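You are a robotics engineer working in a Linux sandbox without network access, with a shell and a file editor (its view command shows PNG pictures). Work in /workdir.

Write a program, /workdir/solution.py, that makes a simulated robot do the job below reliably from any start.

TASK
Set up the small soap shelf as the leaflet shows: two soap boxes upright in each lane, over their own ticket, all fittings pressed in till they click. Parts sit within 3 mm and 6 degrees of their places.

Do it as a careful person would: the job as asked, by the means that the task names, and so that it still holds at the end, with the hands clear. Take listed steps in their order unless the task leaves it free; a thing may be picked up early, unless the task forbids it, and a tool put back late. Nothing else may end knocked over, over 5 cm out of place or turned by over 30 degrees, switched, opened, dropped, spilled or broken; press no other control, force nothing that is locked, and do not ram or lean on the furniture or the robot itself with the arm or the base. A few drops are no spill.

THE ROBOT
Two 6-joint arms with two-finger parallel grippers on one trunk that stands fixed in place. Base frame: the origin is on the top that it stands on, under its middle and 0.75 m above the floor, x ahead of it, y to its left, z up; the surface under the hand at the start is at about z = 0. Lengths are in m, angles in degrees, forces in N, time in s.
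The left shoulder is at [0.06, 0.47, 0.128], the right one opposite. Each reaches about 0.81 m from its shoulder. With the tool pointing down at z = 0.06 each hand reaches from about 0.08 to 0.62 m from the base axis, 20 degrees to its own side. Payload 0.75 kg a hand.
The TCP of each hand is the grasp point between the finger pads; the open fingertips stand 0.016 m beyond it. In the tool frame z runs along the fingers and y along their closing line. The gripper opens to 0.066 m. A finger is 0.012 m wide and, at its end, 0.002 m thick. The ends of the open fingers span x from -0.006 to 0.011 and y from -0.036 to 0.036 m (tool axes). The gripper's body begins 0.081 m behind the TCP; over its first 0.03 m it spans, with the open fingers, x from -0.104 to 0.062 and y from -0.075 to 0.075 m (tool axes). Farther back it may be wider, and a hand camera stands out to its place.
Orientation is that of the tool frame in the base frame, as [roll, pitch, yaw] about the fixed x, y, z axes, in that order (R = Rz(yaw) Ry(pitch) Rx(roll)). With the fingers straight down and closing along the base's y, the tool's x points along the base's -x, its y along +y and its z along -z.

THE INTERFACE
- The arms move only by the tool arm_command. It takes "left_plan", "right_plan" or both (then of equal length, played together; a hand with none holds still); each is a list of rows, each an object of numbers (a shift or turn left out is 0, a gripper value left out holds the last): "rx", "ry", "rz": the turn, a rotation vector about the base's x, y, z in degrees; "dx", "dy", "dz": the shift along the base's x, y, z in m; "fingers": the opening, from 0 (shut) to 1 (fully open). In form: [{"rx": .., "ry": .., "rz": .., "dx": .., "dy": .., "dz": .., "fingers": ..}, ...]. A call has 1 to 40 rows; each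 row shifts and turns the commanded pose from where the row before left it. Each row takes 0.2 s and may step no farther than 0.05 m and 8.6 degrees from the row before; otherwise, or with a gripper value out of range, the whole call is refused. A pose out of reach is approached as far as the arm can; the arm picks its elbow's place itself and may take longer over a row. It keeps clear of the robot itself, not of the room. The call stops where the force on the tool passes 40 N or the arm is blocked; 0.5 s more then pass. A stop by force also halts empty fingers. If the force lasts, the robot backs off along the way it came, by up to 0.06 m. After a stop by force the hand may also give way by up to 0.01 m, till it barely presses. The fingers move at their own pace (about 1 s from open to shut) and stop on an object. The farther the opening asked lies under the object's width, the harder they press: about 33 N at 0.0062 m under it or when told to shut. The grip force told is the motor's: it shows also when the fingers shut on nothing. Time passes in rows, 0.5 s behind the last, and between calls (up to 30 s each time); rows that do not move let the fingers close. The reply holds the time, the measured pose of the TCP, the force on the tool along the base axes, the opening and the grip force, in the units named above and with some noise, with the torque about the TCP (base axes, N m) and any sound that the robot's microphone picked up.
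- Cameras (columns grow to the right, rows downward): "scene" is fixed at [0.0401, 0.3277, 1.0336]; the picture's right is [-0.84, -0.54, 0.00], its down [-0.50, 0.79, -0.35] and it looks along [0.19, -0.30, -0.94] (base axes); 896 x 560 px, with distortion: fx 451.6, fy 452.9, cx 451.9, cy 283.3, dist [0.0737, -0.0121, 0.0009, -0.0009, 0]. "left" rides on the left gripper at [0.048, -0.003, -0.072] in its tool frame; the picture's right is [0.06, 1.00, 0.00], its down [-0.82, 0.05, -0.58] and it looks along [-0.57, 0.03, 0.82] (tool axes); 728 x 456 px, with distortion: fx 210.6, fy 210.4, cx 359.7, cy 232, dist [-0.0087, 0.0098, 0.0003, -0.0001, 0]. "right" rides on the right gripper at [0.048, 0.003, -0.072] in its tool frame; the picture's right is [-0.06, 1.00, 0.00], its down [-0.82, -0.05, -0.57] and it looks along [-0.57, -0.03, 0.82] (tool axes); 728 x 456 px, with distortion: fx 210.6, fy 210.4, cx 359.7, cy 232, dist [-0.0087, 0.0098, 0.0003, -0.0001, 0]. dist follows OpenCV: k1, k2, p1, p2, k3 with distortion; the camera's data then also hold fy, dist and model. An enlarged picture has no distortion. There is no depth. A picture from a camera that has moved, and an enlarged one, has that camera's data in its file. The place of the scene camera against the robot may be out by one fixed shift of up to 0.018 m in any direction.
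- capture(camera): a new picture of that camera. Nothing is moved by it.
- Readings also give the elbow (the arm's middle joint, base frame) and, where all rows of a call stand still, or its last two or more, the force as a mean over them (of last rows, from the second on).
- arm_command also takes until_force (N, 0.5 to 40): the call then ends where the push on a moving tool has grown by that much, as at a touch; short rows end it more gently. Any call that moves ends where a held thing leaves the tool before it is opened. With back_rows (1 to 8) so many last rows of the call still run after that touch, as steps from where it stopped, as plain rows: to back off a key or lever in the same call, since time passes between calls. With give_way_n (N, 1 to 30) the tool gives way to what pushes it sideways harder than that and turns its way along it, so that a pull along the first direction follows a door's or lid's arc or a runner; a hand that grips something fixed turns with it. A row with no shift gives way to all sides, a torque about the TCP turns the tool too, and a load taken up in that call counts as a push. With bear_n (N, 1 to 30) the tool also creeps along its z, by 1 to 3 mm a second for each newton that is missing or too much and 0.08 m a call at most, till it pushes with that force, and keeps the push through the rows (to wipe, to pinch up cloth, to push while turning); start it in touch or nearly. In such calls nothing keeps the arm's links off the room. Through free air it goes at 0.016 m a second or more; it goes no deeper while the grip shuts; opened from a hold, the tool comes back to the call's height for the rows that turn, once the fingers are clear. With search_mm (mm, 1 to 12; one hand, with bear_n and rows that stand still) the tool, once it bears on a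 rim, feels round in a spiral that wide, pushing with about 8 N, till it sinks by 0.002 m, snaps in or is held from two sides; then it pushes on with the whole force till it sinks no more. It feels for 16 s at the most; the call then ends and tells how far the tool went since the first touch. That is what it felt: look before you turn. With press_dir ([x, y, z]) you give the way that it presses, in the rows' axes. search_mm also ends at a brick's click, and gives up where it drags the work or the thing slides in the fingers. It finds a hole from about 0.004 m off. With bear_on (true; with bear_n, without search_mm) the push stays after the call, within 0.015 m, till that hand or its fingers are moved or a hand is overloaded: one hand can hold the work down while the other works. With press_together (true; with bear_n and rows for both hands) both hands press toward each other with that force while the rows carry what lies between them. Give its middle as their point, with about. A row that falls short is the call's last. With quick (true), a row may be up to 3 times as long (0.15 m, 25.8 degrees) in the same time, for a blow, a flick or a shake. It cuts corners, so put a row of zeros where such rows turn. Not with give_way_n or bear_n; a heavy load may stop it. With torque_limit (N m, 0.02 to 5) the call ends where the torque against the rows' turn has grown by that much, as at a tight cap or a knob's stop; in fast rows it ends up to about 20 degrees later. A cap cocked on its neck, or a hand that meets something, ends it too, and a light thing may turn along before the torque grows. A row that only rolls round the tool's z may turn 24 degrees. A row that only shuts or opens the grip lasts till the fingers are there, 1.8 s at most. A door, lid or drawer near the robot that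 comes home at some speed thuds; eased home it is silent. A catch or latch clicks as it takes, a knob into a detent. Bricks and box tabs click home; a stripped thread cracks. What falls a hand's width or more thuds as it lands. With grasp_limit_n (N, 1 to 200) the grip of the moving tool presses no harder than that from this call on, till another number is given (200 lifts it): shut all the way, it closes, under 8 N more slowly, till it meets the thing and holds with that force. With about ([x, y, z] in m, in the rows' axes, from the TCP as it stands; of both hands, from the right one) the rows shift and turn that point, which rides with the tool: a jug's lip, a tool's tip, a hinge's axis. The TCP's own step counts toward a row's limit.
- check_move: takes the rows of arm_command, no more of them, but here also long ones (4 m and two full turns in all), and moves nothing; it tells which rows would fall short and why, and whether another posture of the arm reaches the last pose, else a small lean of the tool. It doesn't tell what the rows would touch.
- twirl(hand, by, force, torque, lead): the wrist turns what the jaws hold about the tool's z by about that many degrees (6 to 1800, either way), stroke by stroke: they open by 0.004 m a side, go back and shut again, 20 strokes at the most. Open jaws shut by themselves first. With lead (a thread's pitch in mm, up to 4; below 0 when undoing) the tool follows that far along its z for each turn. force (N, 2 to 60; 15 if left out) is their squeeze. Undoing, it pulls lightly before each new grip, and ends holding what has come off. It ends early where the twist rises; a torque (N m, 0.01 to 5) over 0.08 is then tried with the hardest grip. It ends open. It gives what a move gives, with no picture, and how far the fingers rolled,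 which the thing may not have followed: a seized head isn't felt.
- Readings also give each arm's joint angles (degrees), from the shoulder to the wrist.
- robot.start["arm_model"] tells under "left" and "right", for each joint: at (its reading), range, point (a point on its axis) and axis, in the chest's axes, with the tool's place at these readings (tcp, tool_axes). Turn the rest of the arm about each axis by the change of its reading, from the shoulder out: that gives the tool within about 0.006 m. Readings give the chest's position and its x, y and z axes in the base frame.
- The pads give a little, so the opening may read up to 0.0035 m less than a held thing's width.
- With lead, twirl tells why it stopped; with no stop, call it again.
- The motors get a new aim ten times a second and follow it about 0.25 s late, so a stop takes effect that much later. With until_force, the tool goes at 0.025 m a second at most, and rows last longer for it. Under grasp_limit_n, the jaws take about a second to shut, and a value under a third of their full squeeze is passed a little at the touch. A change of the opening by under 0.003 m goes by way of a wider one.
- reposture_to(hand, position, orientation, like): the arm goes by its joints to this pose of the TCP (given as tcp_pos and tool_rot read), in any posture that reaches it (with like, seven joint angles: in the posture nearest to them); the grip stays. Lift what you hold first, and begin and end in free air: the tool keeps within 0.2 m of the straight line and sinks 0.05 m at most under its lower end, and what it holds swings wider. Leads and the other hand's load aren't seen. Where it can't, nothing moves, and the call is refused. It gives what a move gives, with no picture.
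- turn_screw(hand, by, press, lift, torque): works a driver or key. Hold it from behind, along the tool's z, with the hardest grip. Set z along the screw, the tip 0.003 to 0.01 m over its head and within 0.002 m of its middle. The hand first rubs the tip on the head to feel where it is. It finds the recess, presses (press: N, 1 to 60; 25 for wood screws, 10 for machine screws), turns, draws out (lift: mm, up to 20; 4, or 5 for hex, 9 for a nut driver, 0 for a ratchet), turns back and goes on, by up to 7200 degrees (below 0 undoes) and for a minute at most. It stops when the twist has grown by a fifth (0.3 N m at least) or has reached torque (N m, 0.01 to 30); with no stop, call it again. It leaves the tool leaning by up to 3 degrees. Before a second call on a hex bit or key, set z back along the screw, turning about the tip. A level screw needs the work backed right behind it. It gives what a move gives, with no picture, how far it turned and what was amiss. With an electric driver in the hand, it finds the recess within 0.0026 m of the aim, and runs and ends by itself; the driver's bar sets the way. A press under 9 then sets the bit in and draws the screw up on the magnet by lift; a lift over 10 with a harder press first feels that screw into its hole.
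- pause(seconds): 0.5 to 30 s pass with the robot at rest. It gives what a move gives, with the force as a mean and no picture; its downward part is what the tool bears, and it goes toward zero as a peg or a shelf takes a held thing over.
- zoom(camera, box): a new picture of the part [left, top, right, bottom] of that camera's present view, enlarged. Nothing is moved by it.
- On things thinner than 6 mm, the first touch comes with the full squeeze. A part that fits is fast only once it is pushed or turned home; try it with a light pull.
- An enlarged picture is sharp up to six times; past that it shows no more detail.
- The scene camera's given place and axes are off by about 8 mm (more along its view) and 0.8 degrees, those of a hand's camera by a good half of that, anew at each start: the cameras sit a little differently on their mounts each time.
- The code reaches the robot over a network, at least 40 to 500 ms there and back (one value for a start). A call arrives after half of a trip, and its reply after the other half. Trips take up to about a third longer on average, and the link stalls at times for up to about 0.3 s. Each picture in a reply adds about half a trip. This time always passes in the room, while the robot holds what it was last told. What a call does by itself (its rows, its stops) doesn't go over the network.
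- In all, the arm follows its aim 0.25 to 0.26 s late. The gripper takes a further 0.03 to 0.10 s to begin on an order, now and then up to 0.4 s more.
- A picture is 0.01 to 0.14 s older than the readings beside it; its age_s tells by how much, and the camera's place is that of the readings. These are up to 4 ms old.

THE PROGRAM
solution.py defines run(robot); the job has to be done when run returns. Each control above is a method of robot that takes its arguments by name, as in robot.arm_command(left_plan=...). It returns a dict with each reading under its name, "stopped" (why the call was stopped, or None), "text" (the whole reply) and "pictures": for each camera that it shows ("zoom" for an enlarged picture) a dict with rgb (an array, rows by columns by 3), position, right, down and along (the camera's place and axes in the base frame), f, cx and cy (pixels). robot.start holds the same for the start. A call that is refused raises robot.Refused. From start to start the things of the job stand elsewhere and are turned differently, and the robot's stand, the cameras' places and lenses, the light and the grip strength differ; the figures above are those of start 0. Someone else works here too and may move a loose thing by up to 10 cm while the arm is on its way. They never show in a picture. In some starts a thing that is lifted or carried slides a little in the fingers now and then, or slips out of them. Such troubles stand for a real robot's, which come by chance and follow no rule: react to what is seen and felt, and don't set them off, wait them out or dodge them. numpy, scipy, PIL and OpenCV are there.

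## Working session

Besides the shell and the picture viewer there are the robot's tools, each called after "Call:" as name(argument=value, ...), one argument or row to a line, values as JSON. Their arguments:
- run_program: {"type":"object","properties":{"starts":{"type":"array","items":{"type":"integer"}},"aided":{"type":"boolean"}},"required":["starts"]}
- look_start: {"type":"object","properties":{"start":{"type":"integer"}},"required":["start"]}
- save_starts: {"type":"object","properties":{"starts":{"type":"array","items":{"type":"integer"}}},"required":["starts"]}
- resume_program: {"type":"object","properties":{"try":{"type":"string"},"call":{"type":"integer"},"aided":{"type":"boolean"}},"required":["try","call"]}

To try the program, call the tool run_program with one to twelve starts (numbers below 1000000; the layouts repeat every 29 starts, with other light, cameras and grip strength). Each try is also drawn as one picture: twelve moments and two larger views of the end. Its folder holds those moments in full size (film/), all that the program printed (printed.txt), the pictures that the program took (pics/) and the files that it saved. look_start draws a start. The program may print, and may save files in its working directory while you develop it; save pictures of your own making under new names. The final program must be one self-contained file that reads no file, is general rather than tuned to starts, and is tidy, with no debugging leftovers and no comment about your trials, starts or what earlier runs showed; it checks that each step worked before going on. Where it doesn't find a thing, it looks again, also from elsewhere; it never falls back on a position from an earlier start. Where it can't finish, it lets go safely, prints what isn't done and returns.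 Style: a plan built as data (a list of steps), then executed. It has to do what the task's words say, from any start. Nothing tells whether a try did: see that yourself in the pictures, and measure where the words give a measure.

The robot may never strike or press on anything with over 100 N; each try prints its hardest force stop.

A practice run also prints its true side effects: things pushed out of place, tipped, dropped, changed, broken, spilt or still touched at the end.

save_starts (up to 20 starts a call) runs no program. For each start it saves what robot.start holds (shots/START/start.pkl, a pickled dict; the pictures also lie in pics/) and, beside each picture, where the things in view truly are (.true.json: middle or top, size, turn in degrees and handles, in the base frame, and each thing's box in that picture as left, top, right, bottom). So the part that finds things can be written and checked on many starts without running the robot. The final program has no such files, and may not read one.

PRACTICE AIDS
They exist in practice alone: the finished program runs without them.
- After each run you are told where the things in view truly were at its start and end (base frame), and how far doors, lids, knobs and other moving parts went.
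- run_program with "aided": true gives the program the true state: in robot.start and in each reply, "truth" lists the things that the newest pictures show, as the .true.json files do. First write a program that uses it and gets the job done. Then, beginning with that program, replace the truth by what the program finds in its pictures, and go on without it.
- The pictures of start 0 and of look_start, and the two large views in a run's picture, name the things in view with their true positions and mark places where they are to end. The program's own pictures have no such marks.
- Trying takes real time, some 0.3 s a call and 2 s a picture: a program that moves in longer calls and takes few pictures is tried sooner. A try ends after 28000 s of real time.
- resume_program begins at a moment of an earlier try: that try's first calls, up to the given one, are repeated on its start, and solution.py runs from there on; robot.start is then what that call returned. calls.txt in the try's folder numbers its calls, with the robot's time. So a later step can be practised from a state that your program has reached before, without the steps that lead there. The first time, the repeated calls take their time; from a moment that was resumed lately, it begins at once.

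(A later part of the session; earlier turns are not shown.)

```bash
cd /workdir; cat src/d_arm.py; cat src/h_plan.py
```

```text
# ---------------------------------------------------------------- an arm

class Trouble(Exception):
    """Something did not go as it should; the step is tried again."""


SHOULDER = np.array([0.06, 0.47, 0.128])
UPPER_ARM, FOREARM, HAND = np.array([0.05955, 0, 0.3]), 0.3, 0.1997
TOOL_AXES = rot_y(np.pi / 2)
LOWEST = np.array([-25, -45, 26, -100, 15, -168]) * DEG
HIGHEST = np.array([140, 66, 165, 100, 120, 168]) * DEG
STIFFNESS = np.array([43, 265, 227, 10, 37, 10])                  # N m per radian
FULL_OPENING, FINGERTIP = 66, 16                                  # mm
TIPS = np.array([3.75, 0, FINGERTIP]) * MM                        # their middle, in the tool's frame
PARKED = np.array([12, -8, 84, 0, 104, 0]) * DEG
BODY = [block(both(26), both(76), (-116, -81)), block((26, 64), both(12), (-98, -70)),
        block((-104, -26), both(32), (-150, -81)), block(both(38), both(38), (-235, -116))]


def finger(opening, side, grow=0.0):
    sections = ((FINGERTIP + grow, -1.5, 9, 0, 2), (-34, -18.5, 20, 4, 23), (-56, -27, 24, 6, 29),
                (-81, -22, 18, 8, 29))
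    return Solid([(x, side * (opening / 2 + y), z) for z, back, front, inner, outer in sections
                  for x in (back - grow, front + grow) for y in (inner - grow, outer + grow)])


@functools.lru_cache(None)
def fingers(opening, grow=0.0):
    return Shape([finger(opening, side, grow) for side in (-1, 1)], spacing=4 * MM)


@functools.lru_cache(None)
def gripper(opening):
    return Shape(fingers(opening).solids + BODY, spacing=5 * MM)


def pointing_down(yaw, tilt=0.0, lean=0.0):
    """Tool axes with the camera facing yaw, and the fingers tilted that way and leant aside."""
    return rot_z(yaw) @ rot_y(-tilt) @ rot_x(lean) @ np.diag([-1.0, 1, -1])


def dead_band(q):
    """The motor aims at which weight and friction leave an arm at rest: their middle and half range."""
    lever = UPPER_ARM[2] * math.sin(q[1] + 0.2) + FOREARM * math.sin(q[1] + q[2])
    return (q - np.array([0, 3.8 * lever, 0, 0, 0, 0]) * DEG,
            np.array([0.15, 0.23 + 1.8 * lever, 0.42, 0.1, 0.18, 0.13]) * DEG)


class Arm:
    """Joint angles here are true ones: the readings plus the offsets that calibration finds."""

    def __init__(self, robot, side):
        self.robot, self.side = robot, side
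        self.sign = 1 if side == "right" else -1
        self.shoulder = SHOULDER * [1, -self.sign, 1]
        self.given_mount = pose(rotation=rot_z(0.06 * self.sign)) @ pose(
            (0.0476, 0, -0.0723), rot_z(np.pi / 2) @ rot_x(-35.1 * DEG))
        self.mount, self.offsets = self.given_mount, np.zeros(6)
        self.gains = np.ones(3)
        self.clicks = []            # what it has heard: "snap" as a fitting takes, "pop" as one lets go
        self.note(robot.start)
        self.aim = dead_band(self.read)[0]

    # kinematics

    def elbow(self, q):
        """The elbow's axis, and the corner where the upper arm bends towards it."""
        turn = rot_z(self.sign * q[0]) @ rot_y(q[1])
        return self.shoulder + turn @ UPPER_ARM, self.shoulder + turn[:, 2] * UPPER_ARM[2]

    def forward(self, q):
        turn = rot_z(self.sign * q[0]) @ rot_y(q[1])
        elbow = self.shoulder + turn @ UPPER_ARM
        turn = turn @ rot_y(q[2] - np.pi / 2)
        wrist = elbow + turn[:, 0] * FOREARM
        turn = turn @ rot_x(self.sign * q[3]) @ rot_y(q[4]) @ rot_x(self.sign * q[5])
        return pose(wrist + turn[:, 0] * HAND, turn @ TOOL_AXES)

    def backward(self, tool):
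        axes = tool[:3, :3] @ TOOL_AXES.T
        x, y, z = tool[:3, 3] - axes[:, 0] * HAND - self.shoulder
        upper, bend = math.hypot(*UPPER_ARM[::2]), math.atan2(*UPPER_ARM[::2])
        far = min(max(math.sqrt(x * x + y * y + z * z), 0.02), upper + FOREARM - 1e-9)
        shoulder = (math.atan2(math.hypot(x, y), z) - bend
                    - math.acos((upper ** 2 + far ** 2 - FOREARM ** 2) / (2 * upper * far)))
        elbow = bend + math.acos((far ** 2 - upper ** 2 - FOREARM ** 2) / (2 * upper * FOREARM))
        waist = math.atan2(y, x)
        m = (rot_z(waist) @ rot_y(shoulder + elbow - np.pi / 2)).T @ axes
        return np.array([self.sign * waist, shoulder, elbow, self.sign * math.atan2(m[1, 0], -m[2, 0]),
                         math.acos(min(m[0, 0], 1)), self.sign * math.atan2(m[0, 1], m[0, 2])])

    def spare(self, q):
        """How far a posture is from the nearest joint limit; below zero beyond it."""
        read = q - self.offsets
        return min((read - LOWEST).min(), (HIGHEST - read).min())

    def posture(self, tool):
        q = self.backward(tool)
        if self.spare(q) < -5 * DEG:
            raise Trouble(f"out of the {self.side} arm's reach")
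        return q

    def jacobian(self, q):
        here = self.forward(q)
        moved = [self.forward(q + step) for step in np.eye(6) * 1e-5]
        return np.array([np.r_[m[:3, 3] - here[:3, 3], turn_between(here, m)] for m in moved]).T / 1e-5

    def sparing(self, q, shoulder):
        """A posture with the shoulder left at an angle, if a slight tilt of the fingers makes up for it."""
        axis = rot_z(self.sign * q[0])[:, 1]
        rates = np.linalg.solve(self.jacobian(q), np.r_[np.cross(self.forward(q)[:3, 2] * 0.02, axis), axis])
        return q + rates * (shoulder - q[1]) / rates[1] if abs(shoulder - q[1]) < abs(rates[1]) * DEG else q

    # readings

    def note(self, reply):
        self.reply = reply
        turn = Rotation.from_euler("xyz", reply[self.side + "_tool_rot"], degrees=True)
        self.read = self.backward(pose(reply[self.side + "_tcp_pos"], turn.as_matrix()))
        self.force = np.array(reply[self.side + "_force"])
        self.opening = reply[self.side + "_gripper_width"] / MM
        self.clicks += re.findall("snap|pop", reply.get("text", "").partition("heard:")[2])

    @property
    def clicked(self):
        return self.clicks[-1:] == ["snap"]

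    @property
    def joints(self):
        return self.read + self.offsets

    @property
    def tool(self):
        return self.forward(self.joints)

    def look(self):
        view = View(self.robot.capture(camera=self.side)["pictures"][self.side], self.gains)
        view.read = self.read = self.backward(view.pose @ inverse(self.given_mount))
        view.arm, view.opening = self, self.opening
        self.locate(view)
        return view

    def locate(self, view):
        """Give a picture its true pose, and blind it where the fingers are."""
        view.tool = self.forward(view.read + self.offsets)
        view.pose = view.tool @ self.mount
        grow = 5.0 if self.mount is self.given_mount else 1.5
        view.blind = view.empty | (view.paint([(fingers(round(view.opening), grow), view.tool)]) > 0)

    # moves

    def rows(self, aims, pace):
        rows, last = [], self.forward(self.aim)
        for begin, end in zip([self.aim] + aims, aims):
            for count in itertools.count(max(1, int(np.abs(end - begin).max() / (12 * DEG)))):
                poses = [last] + [self.forward(begin + (end - begin) * (k + 1) / count)
                                  for k in range(count)]
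                steps = np.array([np.r_[b[:3, 3] - a[:3, 3], turn_between(a, b) / DEG]
                                  for a, b in zip(poses, poses[1:])])
                if (np.linalg.norm(steps[:, :3], axis=1).max() <= pace
                        and np.linalg.norm(steps[:, 3:], axis=1).max() <= 8.4):
                    break
            rows += [dict(zip(("dx", "dy", "dz", "rx", "ry", "rz"), map(float, s))) for s in steps]
            last = poses[-1]
        return rows

    def command(self, rows):
        for first in range(0, len(rows), 40):
            self.note(self.robot.arm_command(**{self.side + "_plan": rows[first:first + 40]}))
            if self.reply["stopped"]:
                self.aim = self.read
                raise Trouble(self.reply["stopped"].partition(";")[0])

    def go(self, path, opening=None, pace=0.04, touching=False):
        """Move through some postures, aiming each joint as far beyond them as its friction needs."""
        at, aims = self.read, []
        middle, half = dead_band(at)
        slack = np.clip((self.aim - middle) / half, -1, 1)
        for q in path:
            shoulder = at[1] + self.offsets[1]
            if (q[1] - shoulder) * slack[1] < 0:
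                q = self.sparing(q, shoulder)
            step = q - self.offsets - at
            moves = np.abs(step) > 0.08 * DEG
            at, slack = at + step * moves, np.where(moves, np.sign(step), slack)
            middle, half = dead_band(at)
            aims.append(middle + half * slack)
        rows = self.rows(aims, pace) + [{"dz": 0.0}] * (3 if pace > 0.03 else 1)
        if opening is not None:
            rows[0]["fingers"] = opening / FULL_OPENING
        self.command(rows)
        self.aim = aims[-1] if touching else aims[-1] + 0.6 * (self.read - at)

    def push(self, force):
        """Aim deeper against something, so that the force on it grows straight down."""
        aim = self.aim - self.jacobian(self.joints)[2] * force / STIFFNESS
        self.command(self.rows([aim], 0.004))
        self.aim = aim

    def relax(self, force=0.0):
        """Stop pushing, but for a little force straight down, without moving."""
        middle, half = dead_band(self.read)
        aim = np.clip(self.aim, middle - half, middle + half) - self.jacobian(self.joints)[2] * force / STIFFNESS
        self.command(self.rows([aim], 0.01))
        self.aim = aim

    def line(self, *goals, start=None):
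        """The postures along straight lines through some tool poses."""
        path, last = [], self.tool if start is None else start
        for goal in goals:
            count = int(apart(last, goal)[0] / 0.02) + 1
            path += [self.posture(between(last, goal, (k + 1) / count)) for k in range(count)]
            last = goal
        return path

    def set_fingers(self, opening):
        self.command([{"fingers": opening / FULL_OPENING}])
# ---------------------------------------------------------------- choosing how to move a part

CARRY = 0.12                # height of the fingertips, and of what they hold, on the way
TILTS = np.r_[-90:-20:10, -20:20:5, 20:91:10]
ASIDE = np.array([(0, 0)] + [spot for far in (8, 16, 28, 42) for spot in arc((0, 0), far, 0, 315, 8)]) * MM


@dataclass(frozen=True, eq=False)
class Hold:
    grip: Grip
    tool: np.ndarray        # the tool's pose in the part's frame
    cost: float = 0.0
    leeway: float = 0.0     # how much of the margins it may use up


@dataclass
class Move:
    arm: Arm
    thing: Thing
    hold: Hold
    take: list              # the tool's poses from above the part down to it
    opening: float          # of the fingers on that way
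    way: list               # the part's poses from above its goal down to it
    step: Step = None       # what it completes; none for a stop on the table


@functools.lru_cache(None)
def holds(kind):
    """All the ways to hold a part with nothing but the pads touching it."""
    found = []
    for grip, sign, tilt in itertools.product(kind.grips, (1, -1), TILTS):
        closing = np.eye(3)[grip.axis] * sign
        axes = np.c_[np.cross(closing, (0, 0, -1)), closing, (0, 0, -1)] @ rot_y(tilt * DEG)
        tool = pose(np.array(grip.tips) * MM - axes @ TIPS, axes)
        if gap((gripper(grip.width + 4), tool), (kind.shape, np.eye(4))) > 0.9 * MM:
            found.append(Hold(grip, tool, grip.cost))
    return found


def way_down(kind, placed):
    """The poses of a part on its way down to the table."""
    top = np.ptp(apply(placed, kind.shape.corners)[:, 2])
    return [raised(placed, height) for height in (max(top - 8 * MM, 40 * MM), 20 * MM, 8 * MM, 0)]


def rise(kind, placed, hold):
    """How far the fingers must rise from a hold to be well above the part."""
    top = apply(placed, kind.shape.corners)[:, 2].max()
    return max(top + 18 * MM - apply(placed @ hold.tool, TIPS)[2], 45 * MM)


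def rising(kind, placed, hold):
    return [raised(placed, height) for height in (rise(kind, placed, hold), 20 * MM, 0)]


def strain(arm, tool):
    """How awkward a pose is for an arm; infinite out of reach."""
    slant = math.degrees(math.acos(min(-tool[2, 2], 1)))
    if slant > 62:
        return np.inf
    q = arm.backward(tool)
    spare = arm.spare(q) / DEG
    if spare < 1.5:
        return np.inf
    return (slant / 32) ** 2 + max(1 - spare / 14, 0) ** 2 * 2 + (q[5] / np.pi) ** 2 * 0.3


def within_reach(arm, placed, tool):
    """A part's pose, leant towards the shoulder if the arm that holds it needs that."""
    across = np.cross((0, 0, 1), unit((arm.shoulder - placed[:3, 3]) * (1, 1, 0)))
    for lean in (0, 4, 8, 12):
        leant = pose(placed[:3, 3], cv2.Rodrigues(across * lean * DEG)[0] @ placed[:3, :3])
        if arm.backward(leant @ tool)[2] > LOWEST[2] + 12 * DEG:
            break
    return leant


def squeeze(world, arm, tools, opening, ignore, leeway):
    """How cramped some poses are; infinite where one of them touches."""
    least = 8 * MM
    for tool in tools:
        least = min(least, world.arm_clearance(arm, arm.backward(tool), opening, ignore))
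        if least < -leeway:
            return np.inf
    return (1 - least / (8 * MM)) ** 2 * 2


def climb(world, arm, tool, opening, thing=None, held=None):
    """Postures from a pose up to carrying height, as steep as reach and room allow; none if it is shut in."""
    lowest = apply(tool, TIPS)[2] if held is None else apply(tool @ held, thing.kind.shape.corners)[:, 2].min()
    path, height = [arm.backward(tool)], max(CARRY - lowest, 0)
    needed = min(world.arm_clearance(arm, path[0], opening, thing, held), 0) - 0.1 * MM
    count = int(np.ceil(height / (25 * MM)))
    for _ in range(count):
        for aside in ASIDE:
            higher = shifted(tool, (*aside, height / count))
            q = arm.backward(higher)
            if arm.spare(q) > DEG and world.arm_clearance(arm, q, opening, thing, held) > needed:
                break
        else:
            return None
        path, tool = path + [q], higher
    return path


class Option:
    """A hold at one end of a move. Whether it has room is worked out only when asked."""

    def __init__(self, world, arm, thing, hold, way, opening, extra=0.0):
        self.world, self.arm, self.thing, self.hold = world, arm, thing, hold
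        self.way, self.opening = way, opening
        self.strain = strain(arm, way[-1] @ hold.tool)
        if self.strain < np.inf:
            entry = within_reach(arm, way[0], hold.tool)
            self.way = [entry, *way[1:]]
            self.strain = max(self.strain, strain(arm, entry @ hold.tool), strain(arm, way[1] @ hold.tool))
            self.strain += hold.cost / 2 + extra

    def cost(self):
        tools = [stop @ self.hold.tool for stop in self.way[::-1]]
        cost = self.strain + squeeze(self.world, self.arm, tools, self.opening, self.thing, self.hold.leeway)
        free = cost < np.inf and climb(self.world, self.arm, tools[-1], self.opening, self.thing,
                                       inverse(self.hold.tool))
        return cost if free else np.inf


def take_options(world, arms, thing, placed):
    """Ways to take a part; where they are poor, also with the fingers leaning, which tip it a little."""
    options = []
    for leans in ((0,), (-8, 8), (-16, 16)):
        for arm, hold, lean in itertools.product(arms, holds(thing.kind), leans):
            grip = hold.grip
            tips, axis = np.array(grip.tips) * MM, np.cross(placed[2, :3], np.eye(3)[grip.axis])
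            tipped = placed @ pose(tips) @ from_twist(np.r_[0, 0, 0, axis * lean * DEG]) @ pose(-tips)
            opening = grip.opening + 2 * round((thing.kind.height - grip.tips[2]) * abs(lean) * DEG)
            if (tipped @ hold.tool)[2, 2] < -0.4 and opening <= FULL_OPENING:
                options.append(Option(world, arm, thing, hold, rising(thing.kind, tipped, hold), opening,
                                      abs(lean) / 6))
        options = [option for option in options if option.strain < np.inf]
        if cheapest([[option] for option in options], 2.5)[1]:
            break
    return options


def seat_options(world, arms, thing, step, choice):
    turns = [np.eye(4)] + [flat(0, 0, np.pi)] * thing.kind.two_faced
    options = (Option(world, arm, thing, hold, [world.base @ step.seat @ stop @ turn for stop in step.way],
                      step.release or hold.grip.opening)
               for arm in arms for hold in choice for turn in turns)
    return [option for option in options if option.strain < np.inf]


def pairs(takes, puts):
    """The moves that use one arm and one hold at both ends."""
    by_hold = {}
    for put in puts:
        by_hold.setdefault((put.arm, put.hold), []).append(put)
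    return [(take, put) for take in takes for put in by_hold.get((take.arm, take.hold), ())]


def cheapest(chains, limit=np.inf):
    """The chain of options that costs least, with its cost."""
    best = (limit, None)
    for bound, chain in sorted(((sum(o.strain for o in chain), chain) for chain in chains),
                               key=lambda item: item[0]):
        if bound >= best[0]:
            break
        for option in chain:
            bound += option.cost - option.strain
            if bound >= best[0]:
                break
        else:
            best = (bound, chain)
    return best


def free_places(world, thing):
    """Where on the table a thing could stand, each with how crowded it is there."""
    spots = np.array(list(itertools.product(np.arange(0.14, 0.6, 0.04), np.arange(-0.38, 0.4, 0.04), [0])))
    room = np.full(len(spots), 0.09)
    for shape, placed in world.fixed + [other.body for other in world.things if other is not thing]:
        room = np.minimum(room, shape.distance(apply(inverse(placed), spots + (0, 0, CELL))))
    return [(flat(x, y, yaw * DEG), (0.09 - free) * 20)
            for (x, y, _), free in zip(spots, room) if free > 0.03 for yaw in range(0, 360, 30)]


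def relay(world, later, arms, thing, step, limit, keep_off=None):
    """The cheapest move to a stop on the table from which a part can later go to its place."""
    def best_of(options, count):
        chosen = []
        for option in sorted(options, key=lambda option: option.strain):
            if len(chosen) < count and option.strain < limit and option.cost < limit:
                chosen.append(option)
        return chosen

    takes = best_of(take_options(world, arms, thing, thing.pose), 14)
    puts = [put for arm in arms for put in best_of(seat_options(later, [arm], thing, step, holds(thing.kind)), 5)]
    ranked = []
    for placed, crowding in free_places(world, thing) if takes and puts else ():
        if keep_off is None or np.linalg.norm(placed[:3, 3] - keep_off) > 0.17:
            first = min(take.cost + strain(take.arm, placed @ take.hold.tool) for take in takes)
            if first < limit:
                second = min(put.cost + strain(put.arm, placed @ put.hold.tool) for put in puts)
                ranked.append((crowding + first + second, crowding, placed))
    best = (limit, None)
    for rank, (bound, crowding, placed) in enumerate(sorted(ranked, key=lambda item: item[0])[:600]):
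        if bound >= best[0] - 0.3 or (best[1] and rank > 60):
            break
        if world.clearance((thing.kind.shape, raised(placed, MM)), thing, table=False) < 12 * MM:
            continue
        down = way_down(thing.kind, placed)
        first, chain = cheapest(pairs(takes, [
            Option(world, take.arm, thing, take.hold, down, take.hold.grip.opening, crowding)
            for take in takes]), best[0])
        if chain:
            second, rest = cheapest(pairs([
                Option(later, put.arm, thing, put.hold, rising(thing.kind, placed, put.hold), put.hold.grip.opening)
                for put in puts], puts), best[0] - first)
            if rest:
                best = (first + second, as_move(*chain))
    return best


def as_move(take, put, step=None):
    return Move(take.arm, take.thing, take.hold, [stop @ take.hold.tool for stop in take.way],
                take.opening, put.way, step)


def easiest_take(world, arms, thing):
    return cheapest([option] for option in take_options(world, arms, thing, thing.pose))[0]


def fetching(world, arms, thing, limit, keep_off=None):
    """A move that brings a part to where it is easy to take when its turn comes."""
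    step, later = world.at_turn_of(thing.kind)
    return relay(world, later, arms, thing, step, limit, keep_off)[1]


def early_move(world, arms):
    """A move for a part that the shelf would hem in before its turn, if there is one."""
    for thing in world.loose:
        then = easiest_take(world.at_turn_of(thing.kind)[1], arms, thing)
        if then > 4 and then > easiest_take(world, arms, thing) + 2:
            move = fetching(world, arms, thing, 20)
            if move:
                return move


def next_move(world, arms, step):
    """The best move towards a step: straight to its place, to a stop on the table, or making room."""
    parts = [thing for thing in world.loose if thing.kind is step.kind]
    for thing in world.loose:
        if gap(thing.body, (step.kind.shape, world.base @ step.seat)) < 0 and thing.kind is step.kind:
            parts = [thing]
    cost, chain = cheapest([pair for thing in parts for pair in pairs(
        take_options(world, arms, thing, thing.pose), seat_options(world, arms, thing, step, holds(step.kind)))])
    move = chain and as_move(*chain, step)
    for thing in parts:
        if cost > 4:
            longer, first = relay(world, world, arms, thing, step, min(cost - 2, 20))
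            if first:
                cost, move = longer + 2, first
    for thing in parts:
        for other in sorted(world.loose, key=lambda other: np.linalg.norm(other.middle - thing.middle))[1:5]:
            if not move and easiest_take(
                    world.having([t for t in world.things if t is not other]), arms, thing) < np.inf:
                move = fetching(world, arms, other, 20, thing.middle)
    if not move:
        raise Trouble(f"no {step.kind.name} can be brought to its place")
    return move


def ways_on(world, load, step):
    """The way for a part that is in the hand already: to a step's place, or else to the table."""
    arm, thing = load.arm, load.thing
    hold = Hold(load.grip, inverse(load.pose), leeway=1.5 * MM)
    if step:
        _, chain = cheapest([option] for option in seat_options(world, [arm], thing, step, [hold]))
        if chain:
            return chain[0].way, step
    options = [Option(world, arm, thing, hold, way_down(thing.kind, placed @ rest), load.grip.opening,
                      crowding + 9 * (rest is not thing.kind.rests[0]))
               for placed, crowding in free_places(world, thing) for rest in thing.kind.rests
               if world.clearance((thing.kind.shape, raised(placed @ rest, MM)), thing, table=False) > 12 * MM]
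    _, chain = cheapest([option] for option in options)
    if not chain:
        raise Trouble(f"there is no room to set the {thing.kind.name} down")
    return chain[0].way, None


def route(world, arm, start, goal, opening, thing=None, held=None):
    """Postures that lead from one to another clear of everything, as directly as can be."""
    def room(path):
        least = 0.02
        for a, b in zip(path, path[1:]):
            for q in np.linspace(a, b, int(np.abs((b - a) * (2, 2, 2, 1, 1, 0.5)).max() / (6 * DEG)) + 2)[1:-1]:
                least = min(least, world.arm_clearance(arm, q, opening, thing, held))
        return least

    def drawn_in(q):
        return np.r_[q[0], PARKED[1:5], q[5]]

    middle = (start + goal) / 2
    paths = [[start, goal], [start, arm.backward(raised(arm.forward(middle), 0.04)), goal],
             [start, middle - (12 * DEG, 0, 0, 0, 0, 0), goal],
             [start, drawn_in(middle), goal], [start, drawn_in(start), drawn_in(goal), goal]]
    rooms = []
    for path in paths:
        rooms.append(room(path) if min(map(arm.spare, path[1:-1]), default=1) > 0 else -1)
        if rooms[-1] > 8 * MM:
            break
    if max(rooms) < -4 * MM:
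        raise Trouble(f"no free way for the {arm.side} arm")
    return paths[int(np.argmax(rooms))][1:]


def vantages(world, arm, target, count, besides=()):
    """Some postures, unlike each other and those besides, from which the camera sees a point."""
    found = []
    for yaw, tilt, lean, side, far in itertools.product(
            range(0, 360, 24), (-30, -15, 0, 20), (-15, 0, 15), (-0.6, 0, 0.6), (0.24, 0.3)):
        axes = pointing_down(yaw * DEG, tilt * DEG, lean * DEG)
        tool = pose(target - axes @ apply(arm.mount, unit(np.array([side, -0.55, 1])) * far), axes)
        if tool[2, 3] > CARRY + 0.03 and arm.spare(q := arm.backward(tool)) > 5 * DEG:
            found.append(q)
    chosen = []
    while found and len(chosen) < count:
        others = np.array([*besides, *chosen] or [PARKED])
        unlike = np.linalg.norm((np.array(found)[:, None] - others) * (2, 2, 2, 2, 2, 0.6), axis=2).min(1)
        q = found.pop(int(unlike.argmax()))
        if world.arm_clearance(arm, q, FULL_OPENING) > 15 * MM:
            chosen.append(q)
    return sorted(chosen, key=lambda q: q[5])
```

```bash
cd /workdir; cat src/i_job.py
```

```text
# ---------------------------------------------------------------- the work

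# Postures from which each hand looks over its half of the table: waist, radius, tilt and roll.
SWEEP = [(75, 0.38, 5, 0), (42, 0.42, 15, 0), (20, 0.41, 18, 0), (0, 0.40, 20, 0), (14, 0.45, 0, -90),
         (5, 0.38, 5, -90), (8, 0.28, 0, -90), (15, 0.36, 10, 0), (45, 0.31, 0, 0), (88, 0.31, 0, 0),
         (90, 0.32, 0, 165), (55, 0.33, 0, 165), (15, 0.35, 0, 165)]


@dataclass
class Load:
    arm: Arm
    thing: Thing
    grip: Grip
    pose: np.ndarray        # of the part in the tool's frame
    tries: int = 0          # how often it has been offered to its place


class Job:
    def __init__(self, robot):
        self.arms = [Arm(robot, side) for side in ("left", "right")]
        for arm in self.arms:
            arm.gains = white_balance(robot.start["pictures"][arm.side]["rgb"])
        self.world = World()
        self.busy = self.arms[0]    # the arm that worked last
        self.focus = None           # where to look after some trouble
        self.load = None
        self.retreat = None         # in a tight place: the pose to go back to, and how wide to open
        self.done = []

    # getting about

    def travel(self, arm, tool, opening=None):
        """Rise, cross over and come down to a pose; the other arm makes room first."""
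        for other in self.arms:
            if other is not arm:
                self.park(other)
        self.cross(arm, tool, opening)

    def cross(self, arm, tool, opening=None):
        load = self.load if self.load and self.load.arm is arm else None
        hand = (round(max(arm.opening, opening or 0)), *((load.thing, load.pose) if load else ()))
        up, down = (climb(self.world, arm, end, *hand) for end in (arm.tool, tool))
        if not (up and down):
            raise Trouble(f"no room for the {arm.side} arm above its work")
        arm.go(up[1:] + route(self.world, arm, up[-1], down[-1], *hand) + down[-2::-1], opening)

    def park(self, arm):
        if np.abs(arm.read - PARKED).max() > 8 * DEG:
            self.cross(arm, arm.forward(PARKED + arm.offsets))

    # looking

    def sweep(self):
        views = []
        for arm in self.arms:
            self.park(arm)
        for arm in self.arms:
            for waist, radius, tilt, roll in SWEEP:
                facing = rot_z(arm.sign * waist * DEG)
                arm.go([arm.posture(pose(arm.shoulder * (1, 1, 0) + facing @ (radius, 0, 0.23),
                                         facing @ rot_y(-tilt * DEG) @ pointing_down(arm.sign * roll * DEG)))],
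                       FULL_OPENING)
                views.append(arm.look())
            arm.go([PARKED])
        return views

    def survey(self):
        """Find the base, calibrate both arms by it, then measure all that stands on the table."""
        world, sightings = self.world, []
        for arm in self.arms:
            arm.go([PARKED])
        views = self.sweep()
        world.base = search_base(views)

        def sight(view):
            view.arm.locate(view)
            if (np.linalg.norm(view.pose[:3, 3] - world.base[:3, 3]) < 0.42
                    and len(outline_in(view, base_traces(SLOTS), world.base, ())[0]) > 300):
                known = sum(seen[0].arm is view.arm for seen in sightings)
                fit = locate_base(view, world.base, (36 if known < 4 else 20) * MM)
                if fit.support > 0.7:
                    sightings.append(sighting(view, fit))
                    world.base = calibrate(self.arms, world.base, sightings)

        for view in sorted(views, key=lambda view: np.linalg.norm(view.pose[:3, 3] - world.base[:3, 3])):
            sight(view)
        for arm in self.arms:
            had = [view.read + arm.offsets for view, *_ in sightings if view.arm is arm]
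            for q in vantages(world, arm, world.base[:3, 3], 6, had):
                self.travel(arm, arm.forward(q))
                views.append(arm.look())
                sight(views[-1])
            if sum(view.arm is arm for view, *_ in sightings) < 4:
                raise Trouble(f"the {arm.side} hand does not see the base well enough")
        for view in views:
            view.arm.locate(view)
        world.measure_room(views)
        world.things = list(find_things(views, world.fixed, []))
        world.measure_clutter(views)
        self.focus = world.base[:3, 3]

    def take_in(self, views):
        """Forget the loose things that these pictures show to be gone, and add the new ones."""
        world = self.world

        def borne_out(thing, unseen):
            others = [other for other in world.things if other is not thing]
            return agreement(nearest_views(views, thing.middle), thing, others, unseen)

        world.things = [thing for thing in world.things if thing.fitted or borne_out(thing, 1.0) > 0.6]
        for new in find_things(views, world.fixed, world.things):
            alike = [thing for thing in world.things if thing.kind is new.kind]
            world.add(new)
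            if len(alike) >= new.kind.count:
                world.things.remove(min((thing for thing in alike + [new] if not thing.fitted),
                                        key=lambda thing: borne_out(thing, 0.7)))
        DEV.world(self, views)

    def look_at(self, arm, point, count, views):
        had = [view.read + arm.offsets for view in views if view.arm is arm]
        for q in vantages(self.world, arm, point * (1, 1, 0), count, had):
            self.travel(arm, arm.forward(q), FULL_OPENING)
            views.append(arm.look())

    def look_around(self, point):
        """Take in what stands round a point, and look farther while a part is missing."""
        views = []
        for arms, count in (([self.busy], 4), (self.arms, 5), ([], 0)):
            for arm in arms:
                self.look_at(arm, point, count, views)
            if not arms:
                views += self.sweep()
            self.take_in(views)
            if not wanting(self.world.things):
                return

    def refit(self, view, thing):
        """Fit a thing that rests on something, near where it is thought to be."""
        traces, hiders = thing.kind.traces, self.world.near(thing.middle, thing)
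        guess = thing.pose
        for reach, turn, step in ((21, 12, 3), (6, 3, 1.5)):
            guess = slide_to_edges([view], traces, guess, hiders, reach * MM, turn * DEG, step * MM)
        prior = spread(np.array((8, 8, 0.6)) * MM, np.array((0.7, 0.7, 8)) * DEG, guess[:3, :3])
        return fit_edges(view, traces, guess, prior, hiders, (3, 2, 1.2, 0.8))

    def measure_load(self, view):
        """See how the part sits between the fingers: as it was gripped, unless it clearly has slid."""
        load = self.load
        hiders = self.world.near(view.tool[:3, 3], load.thing, 0.3)

        def fit_from(held, slide, turn):
            prior = spread(np.array((slide, 0.7, slide)) * MM, np.array((1.5, turn, 1.5)) * DEG, held[:3, :3],
                           apply(inverse(held), TIPS))
            return fit_edges(view, load.thing.kind.traces, view.tool @ held, prior, hiders, (3, 2, 1.2, 0.8))

        def merit(fit):
            return fit.count * (1.7 - 0.7 / max(fit.support, 0.01))

        fit = fit_from(load.pose, 0.9, 2)
        if fit.support < 0.85:
            slid = max((fit_from(pose(TIPS + (x * MM, 0, z * MM), rot_y(turn * DEG)) @ pose(-TIPS) @ load.pose, 4, 8)
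                        for x, z, turn in itertools.product((0, -6, 6), (0, 7), (0, -10, 10))), key=merit)
            if merit(slid) > merit(fit) + 0.25 * slid.count:
                fit = slid
        DEV.held(view, load, fit)
        if fit.support < 0.45:
            raise Trouble(f"the {load.thing.kind.name} does not sit in the fingers as it should")
        load.pose = inverse(view.tool) @ fit.pose
        load.thing.pose = fit.pose

    def measure_base(self, view):
        """The base's pose as this picture has it."""
        empty = [step.place[:2] + step.slot for step in PLAN if step.slot and step not in self.done]
        hiders = self.world.near(self.world.base[:3, 3], reach=0.25)
        eye = apply(inverse(self.world.base), view.pose[:3, 3])
        fit = fit_edges(view, base_traces(empty), self.world.base, spread(0.8 * MM, 0.3 * DEG, about=eye),
                        hiders, (3, 2, 1.2, 0.8))
        DEV.base(view, self, empty, hiders, fit)
        return fit.pose if fit.support > 0.5 and fit.count > 30 else self.world.base

    # handling

    def follow(self, arm, tool, within=2.2 * MM):
        """Move carefully to a pose near things, and make sure that nothing was in the way."""
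        for _ in range(4):
            arm.go(arm.line(tool), pace=0.015)
            DEV.moved(arm, tool)
            miss = apply(arm.tool, TIPS) - apply(tool, TIPS)
            if np.linalg.norm(miss[:2]) < within and abs(miss[2]) < within + 0.8 * MM:
                return
        if np.linalg.norm(miss) > 5 * MM:
            raise Trouble("something is in the way of the hand")

    def pick(self, move):
        arm, thing, grip = move.arm, move.thing, move.hold.grip
        self.busy, self.focus = arm, thing.middle
        self.travel(arm, move.take[0], FULL_OPENING)
        view = arm.look()
        fit = self.refit(view, thing)
        DEV.seen(view, self, thing, fit)
        shift, turn = apart(thing.pose, fit.pose)
        if fit.support < 0.55 or shift > 12 * MM or turn > 12 * DEG:
            self.world.things.remove(thing)
            raise Trouble(f"the {thing.kind.name} is not where it was")
        change, thing.pose = fit.pose @ inverse(thing.pose), fit.pose
        hover, tool = change @ move.take[0], change @ move.take[-1]
        arm.go(arm.line(hover), move.opening, pace=0.02)
        self.retreat = hover, move.opening
        for height, within in ((24, 3), (9, 2.5), (0, 1.8)):
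            self.follow(arm, raised(tool, height * MM), within * MM)
        arm.set_fingers(0)
        DEV.gripped(arm, grip)
        if not grip.fits(arm.opening):
            raise Trouble(f"the fingers did not close on the {thing.kind.name}")
        held = inverse(arm.tool) @ tool @ inverse(move.hold.tool)
        held[1, 3] -= apply(held, np.array(grip.tips) * MM)[1]
        self.load = Load(arm, thing, grip, held)
        self.back_off(arm)

    def back_off(self, arm):
        """Leave a tight place the way that the hand came in."""
        if self.retreat:
            (tool, _), self.retreat = self.retreat, None
            first = shifted(arm.tool, (tool[:3, 3] - arm.tool[:3, 3]) * (0, 0, 0.45))
            arm.go(arm.line(first, tool), pace=0.012)

    def put(self, way, step):
        """Set the load down along a way: on the shelf, or without a step on the table."""
        load = self.load
        arm, thing = load.arm, load.thing
        load.tries += 1
        self.travel(arm, way[0] @ inverse(load.pose))
        view, planned = arm.look(), load.pose
        self.measure_load(view)
        shift, turn = apart(planned @ pose(thing.kind.shape.middle), load.pose @ pose(thing.kind.shape.middle))
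        if shift > 5 * MM or turn > 5 * DEG:
            raise Trouble(f"the {thing.kind.name} has slid in the fingers")
        change = self.measure_base(view) @ inverse(self.world.base) if step else np.eye(4)
        tools = [change @ stop @ inverse(load.pose) for stop in way]
        opening = step and step.release or load.grip.opening
        self.retreat = tools[0], opening
        for tool in tools[1:-1]:
            self.follow(arm, tool, (1.3 if step else 3) * MM)
        if step and step.slot:
            self.press(arm, tools[-1])
        else:
            self.lower(arm, tools[-1])
        arm.set_fingers(opening)
        self.load, self.retreat, thing.pose, self.focus = None, None, way[-1], way[-1][:3, 3]
        hold = Hold(load.grip, inverse(load.pose))
        up = thing.pose[:3, 2] if step else np.array([0, 0, 1.0])
        entry = within_reach(arm, shifted(thing.pose, up * rise(thing.kind, thing.pose, hold)), hold.tool)
        arm.go(arm.line(shifted(arm.tool, up * 20 * MM), entry @ hold.tool), pace=0.012)
        if step:
            self.confirm(arm, thing, step)

    def lower(self, arm, tool):
        """Bring a part down until it stands."""
        arm.go(arm.line(raised(tool, -MM)), pace=0.008, touching=True)
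        DEV.moved(arm, tool)
        for _ in range(3):
            height = arm.tool[2, 3]
            arm.push(2.2)
            DEV.moved(arm, tool)
            if height - MM < arm.tool[2, 3] < tool[2, 3] + 2.5 * MM:
                break
        if apart(arm.tool, tool)[0] > 5 * MM:
            raise Trouble(f"the {self.load.thing.kind.name} does not come down as it should")
        arm.relax(1.0)
        DEV.moved(arm, tool)

    def press(self, arm, tool):
        """Push a fitting home until it clicks."""
        name, arm.clicks = self.load.thing.kind.name, []
        arm.go(arm.line(tool), pace=0.008, touching=True)
        DEV.moved(arm, tool)
        miss = apply(arm.tool, TIPS) - apply(tool, TIPS)
        if miss[2] > 6 * MM and np.linalg.norm(miss[:2]) > 2.2 * MM and not arm.clicked:
            raise Trouble(f"the {name} has met the rim of its slot")
        for _ in range(7):
            if arm.clicked or arm.force[2] > 25:
                break
            arm.push(4.5)
            DEV.moved(arm, tool)
        if not arm.clicked:
            raise Trouble(f"the {name} does not click")
        arm.relax(2.5)
        DEV.moved(arm, tool)

    def confirm(self, arm, thing, step):
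        """A fitting must not have popped out again; a box must be seen to stand in its place."""
        thing.pose = self.world.base @ step.seat
        if step.slot and not arm.clicked:
            raise Trouble(f"the {thing.kind.name} has popped out again")
        if not step.slot:
            arm.set_fingers(FULL_OPENING)
            view, others = arm.look(), self.world.near(thing.middle, thing)
            seen = max(agreement([view], Thing(thing.kind, thing.pose @ flat(0, back * MM)), others)
                       for back in (0, 3, 6))
            DEV.check(view, self, thing, seen)
            if seen < 0.55:
                raise Trouble(f"the {thing.kind.name} does not stand in its place")
        thing.fitted = True
        self.done.append(step)

    def get_clear(self):
        """Stop pushing, notice a lost load, and leave any tight place."""
        arm = self.busy
        arm.relax()
        if self.load and not self.load.grip.fits(arm.opening):
            self.world.things.remove(self.load.thing)
            self.load, self.focus = None, apply(arm.tool, TIPS)
        if not self.load:
            arm.set_fingers(self.retreat[1] if self.retreat else FULL_OPENING)
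        self.back_off(arm)

    def recover(self):
        self.get_clear()
        if not self.load:
            self.look_around(self.focus)

    def advance(self, step):
        """Make one move towards a step."""
        load = self.load
        if load:
            goes_on = load.thing.kind is step.kind and load.tries < 4
            self.put(*ways_on(self.world, load, step if goes_on else None))
        else:
            move = step is PLAN[0] and early_move(self.world, self.arms)
            move = move or next_move(self.world, self.arms, step)
            DEV.move(self, step, move)
            self.pick(move)
            self.put(move.way, move.step)

    def carry_out(self, step):
        troubles, shaken = 0, False
        for _ in range(20):
            try:
                if shaken:
                    self.recover()
                shaken = False
                self.advance(step)
            except Trouble as trouble:
                print(f"At {step}: {trouble}.")
                DEV.trouble(self, trouble)
                troubles, shaken = troubles + 1, True
            if step in self.done:
                return
            if troubles > 9:
                break
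        raise Trouble(f"{step} could not be placed")

    def inspect(self):
        """Look the shelf over; a step whose part is not seen in its place is not done."""
        views = []
        self.look_at(self.busy, self.world.base[:3, 3], 3, views)
        for step in PLAN:
            *others, part = sorted(self.world.things, key=lambda thing: -np.linalg.norm(
                (self.world.base @ step.seat - thing.pose)[:3, 3]))
            DEV.log('  inspect', step, round(agreement(views, part, others, 1.0), 2))
            if agreement(views, part, others, 1.0) < 0.4:
                self.done.remove(step)

    def let_go(self):
        """Set down what is still held, and bring both hands clear."""
        for _ in range(3):
            try:
                self.get_clear()
                if self.load:
                    self.put(*ways_on(self.world, self.load, None))
                for arm in self.arms:
                    self.park(arm)
                return
            except Trouble as trouble:
                print(f"While letting go: {trouble}.")


def run(robot):
    job = Job(robot)
    try:
        job.survey()
        for step in PLAN:
            job.carry_out(step)
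        job.inspect()
    except (Trouble, robot.Refused) as trouble:
        print(f"Giving up: {trouble}.")
    job.let_go()
    for step in PLAN:
        if step not in job.done:
            print(f"Not done: {step}.")
    print(f"{len(job.done)} of {len(PLAN)} parts are in place.")
```

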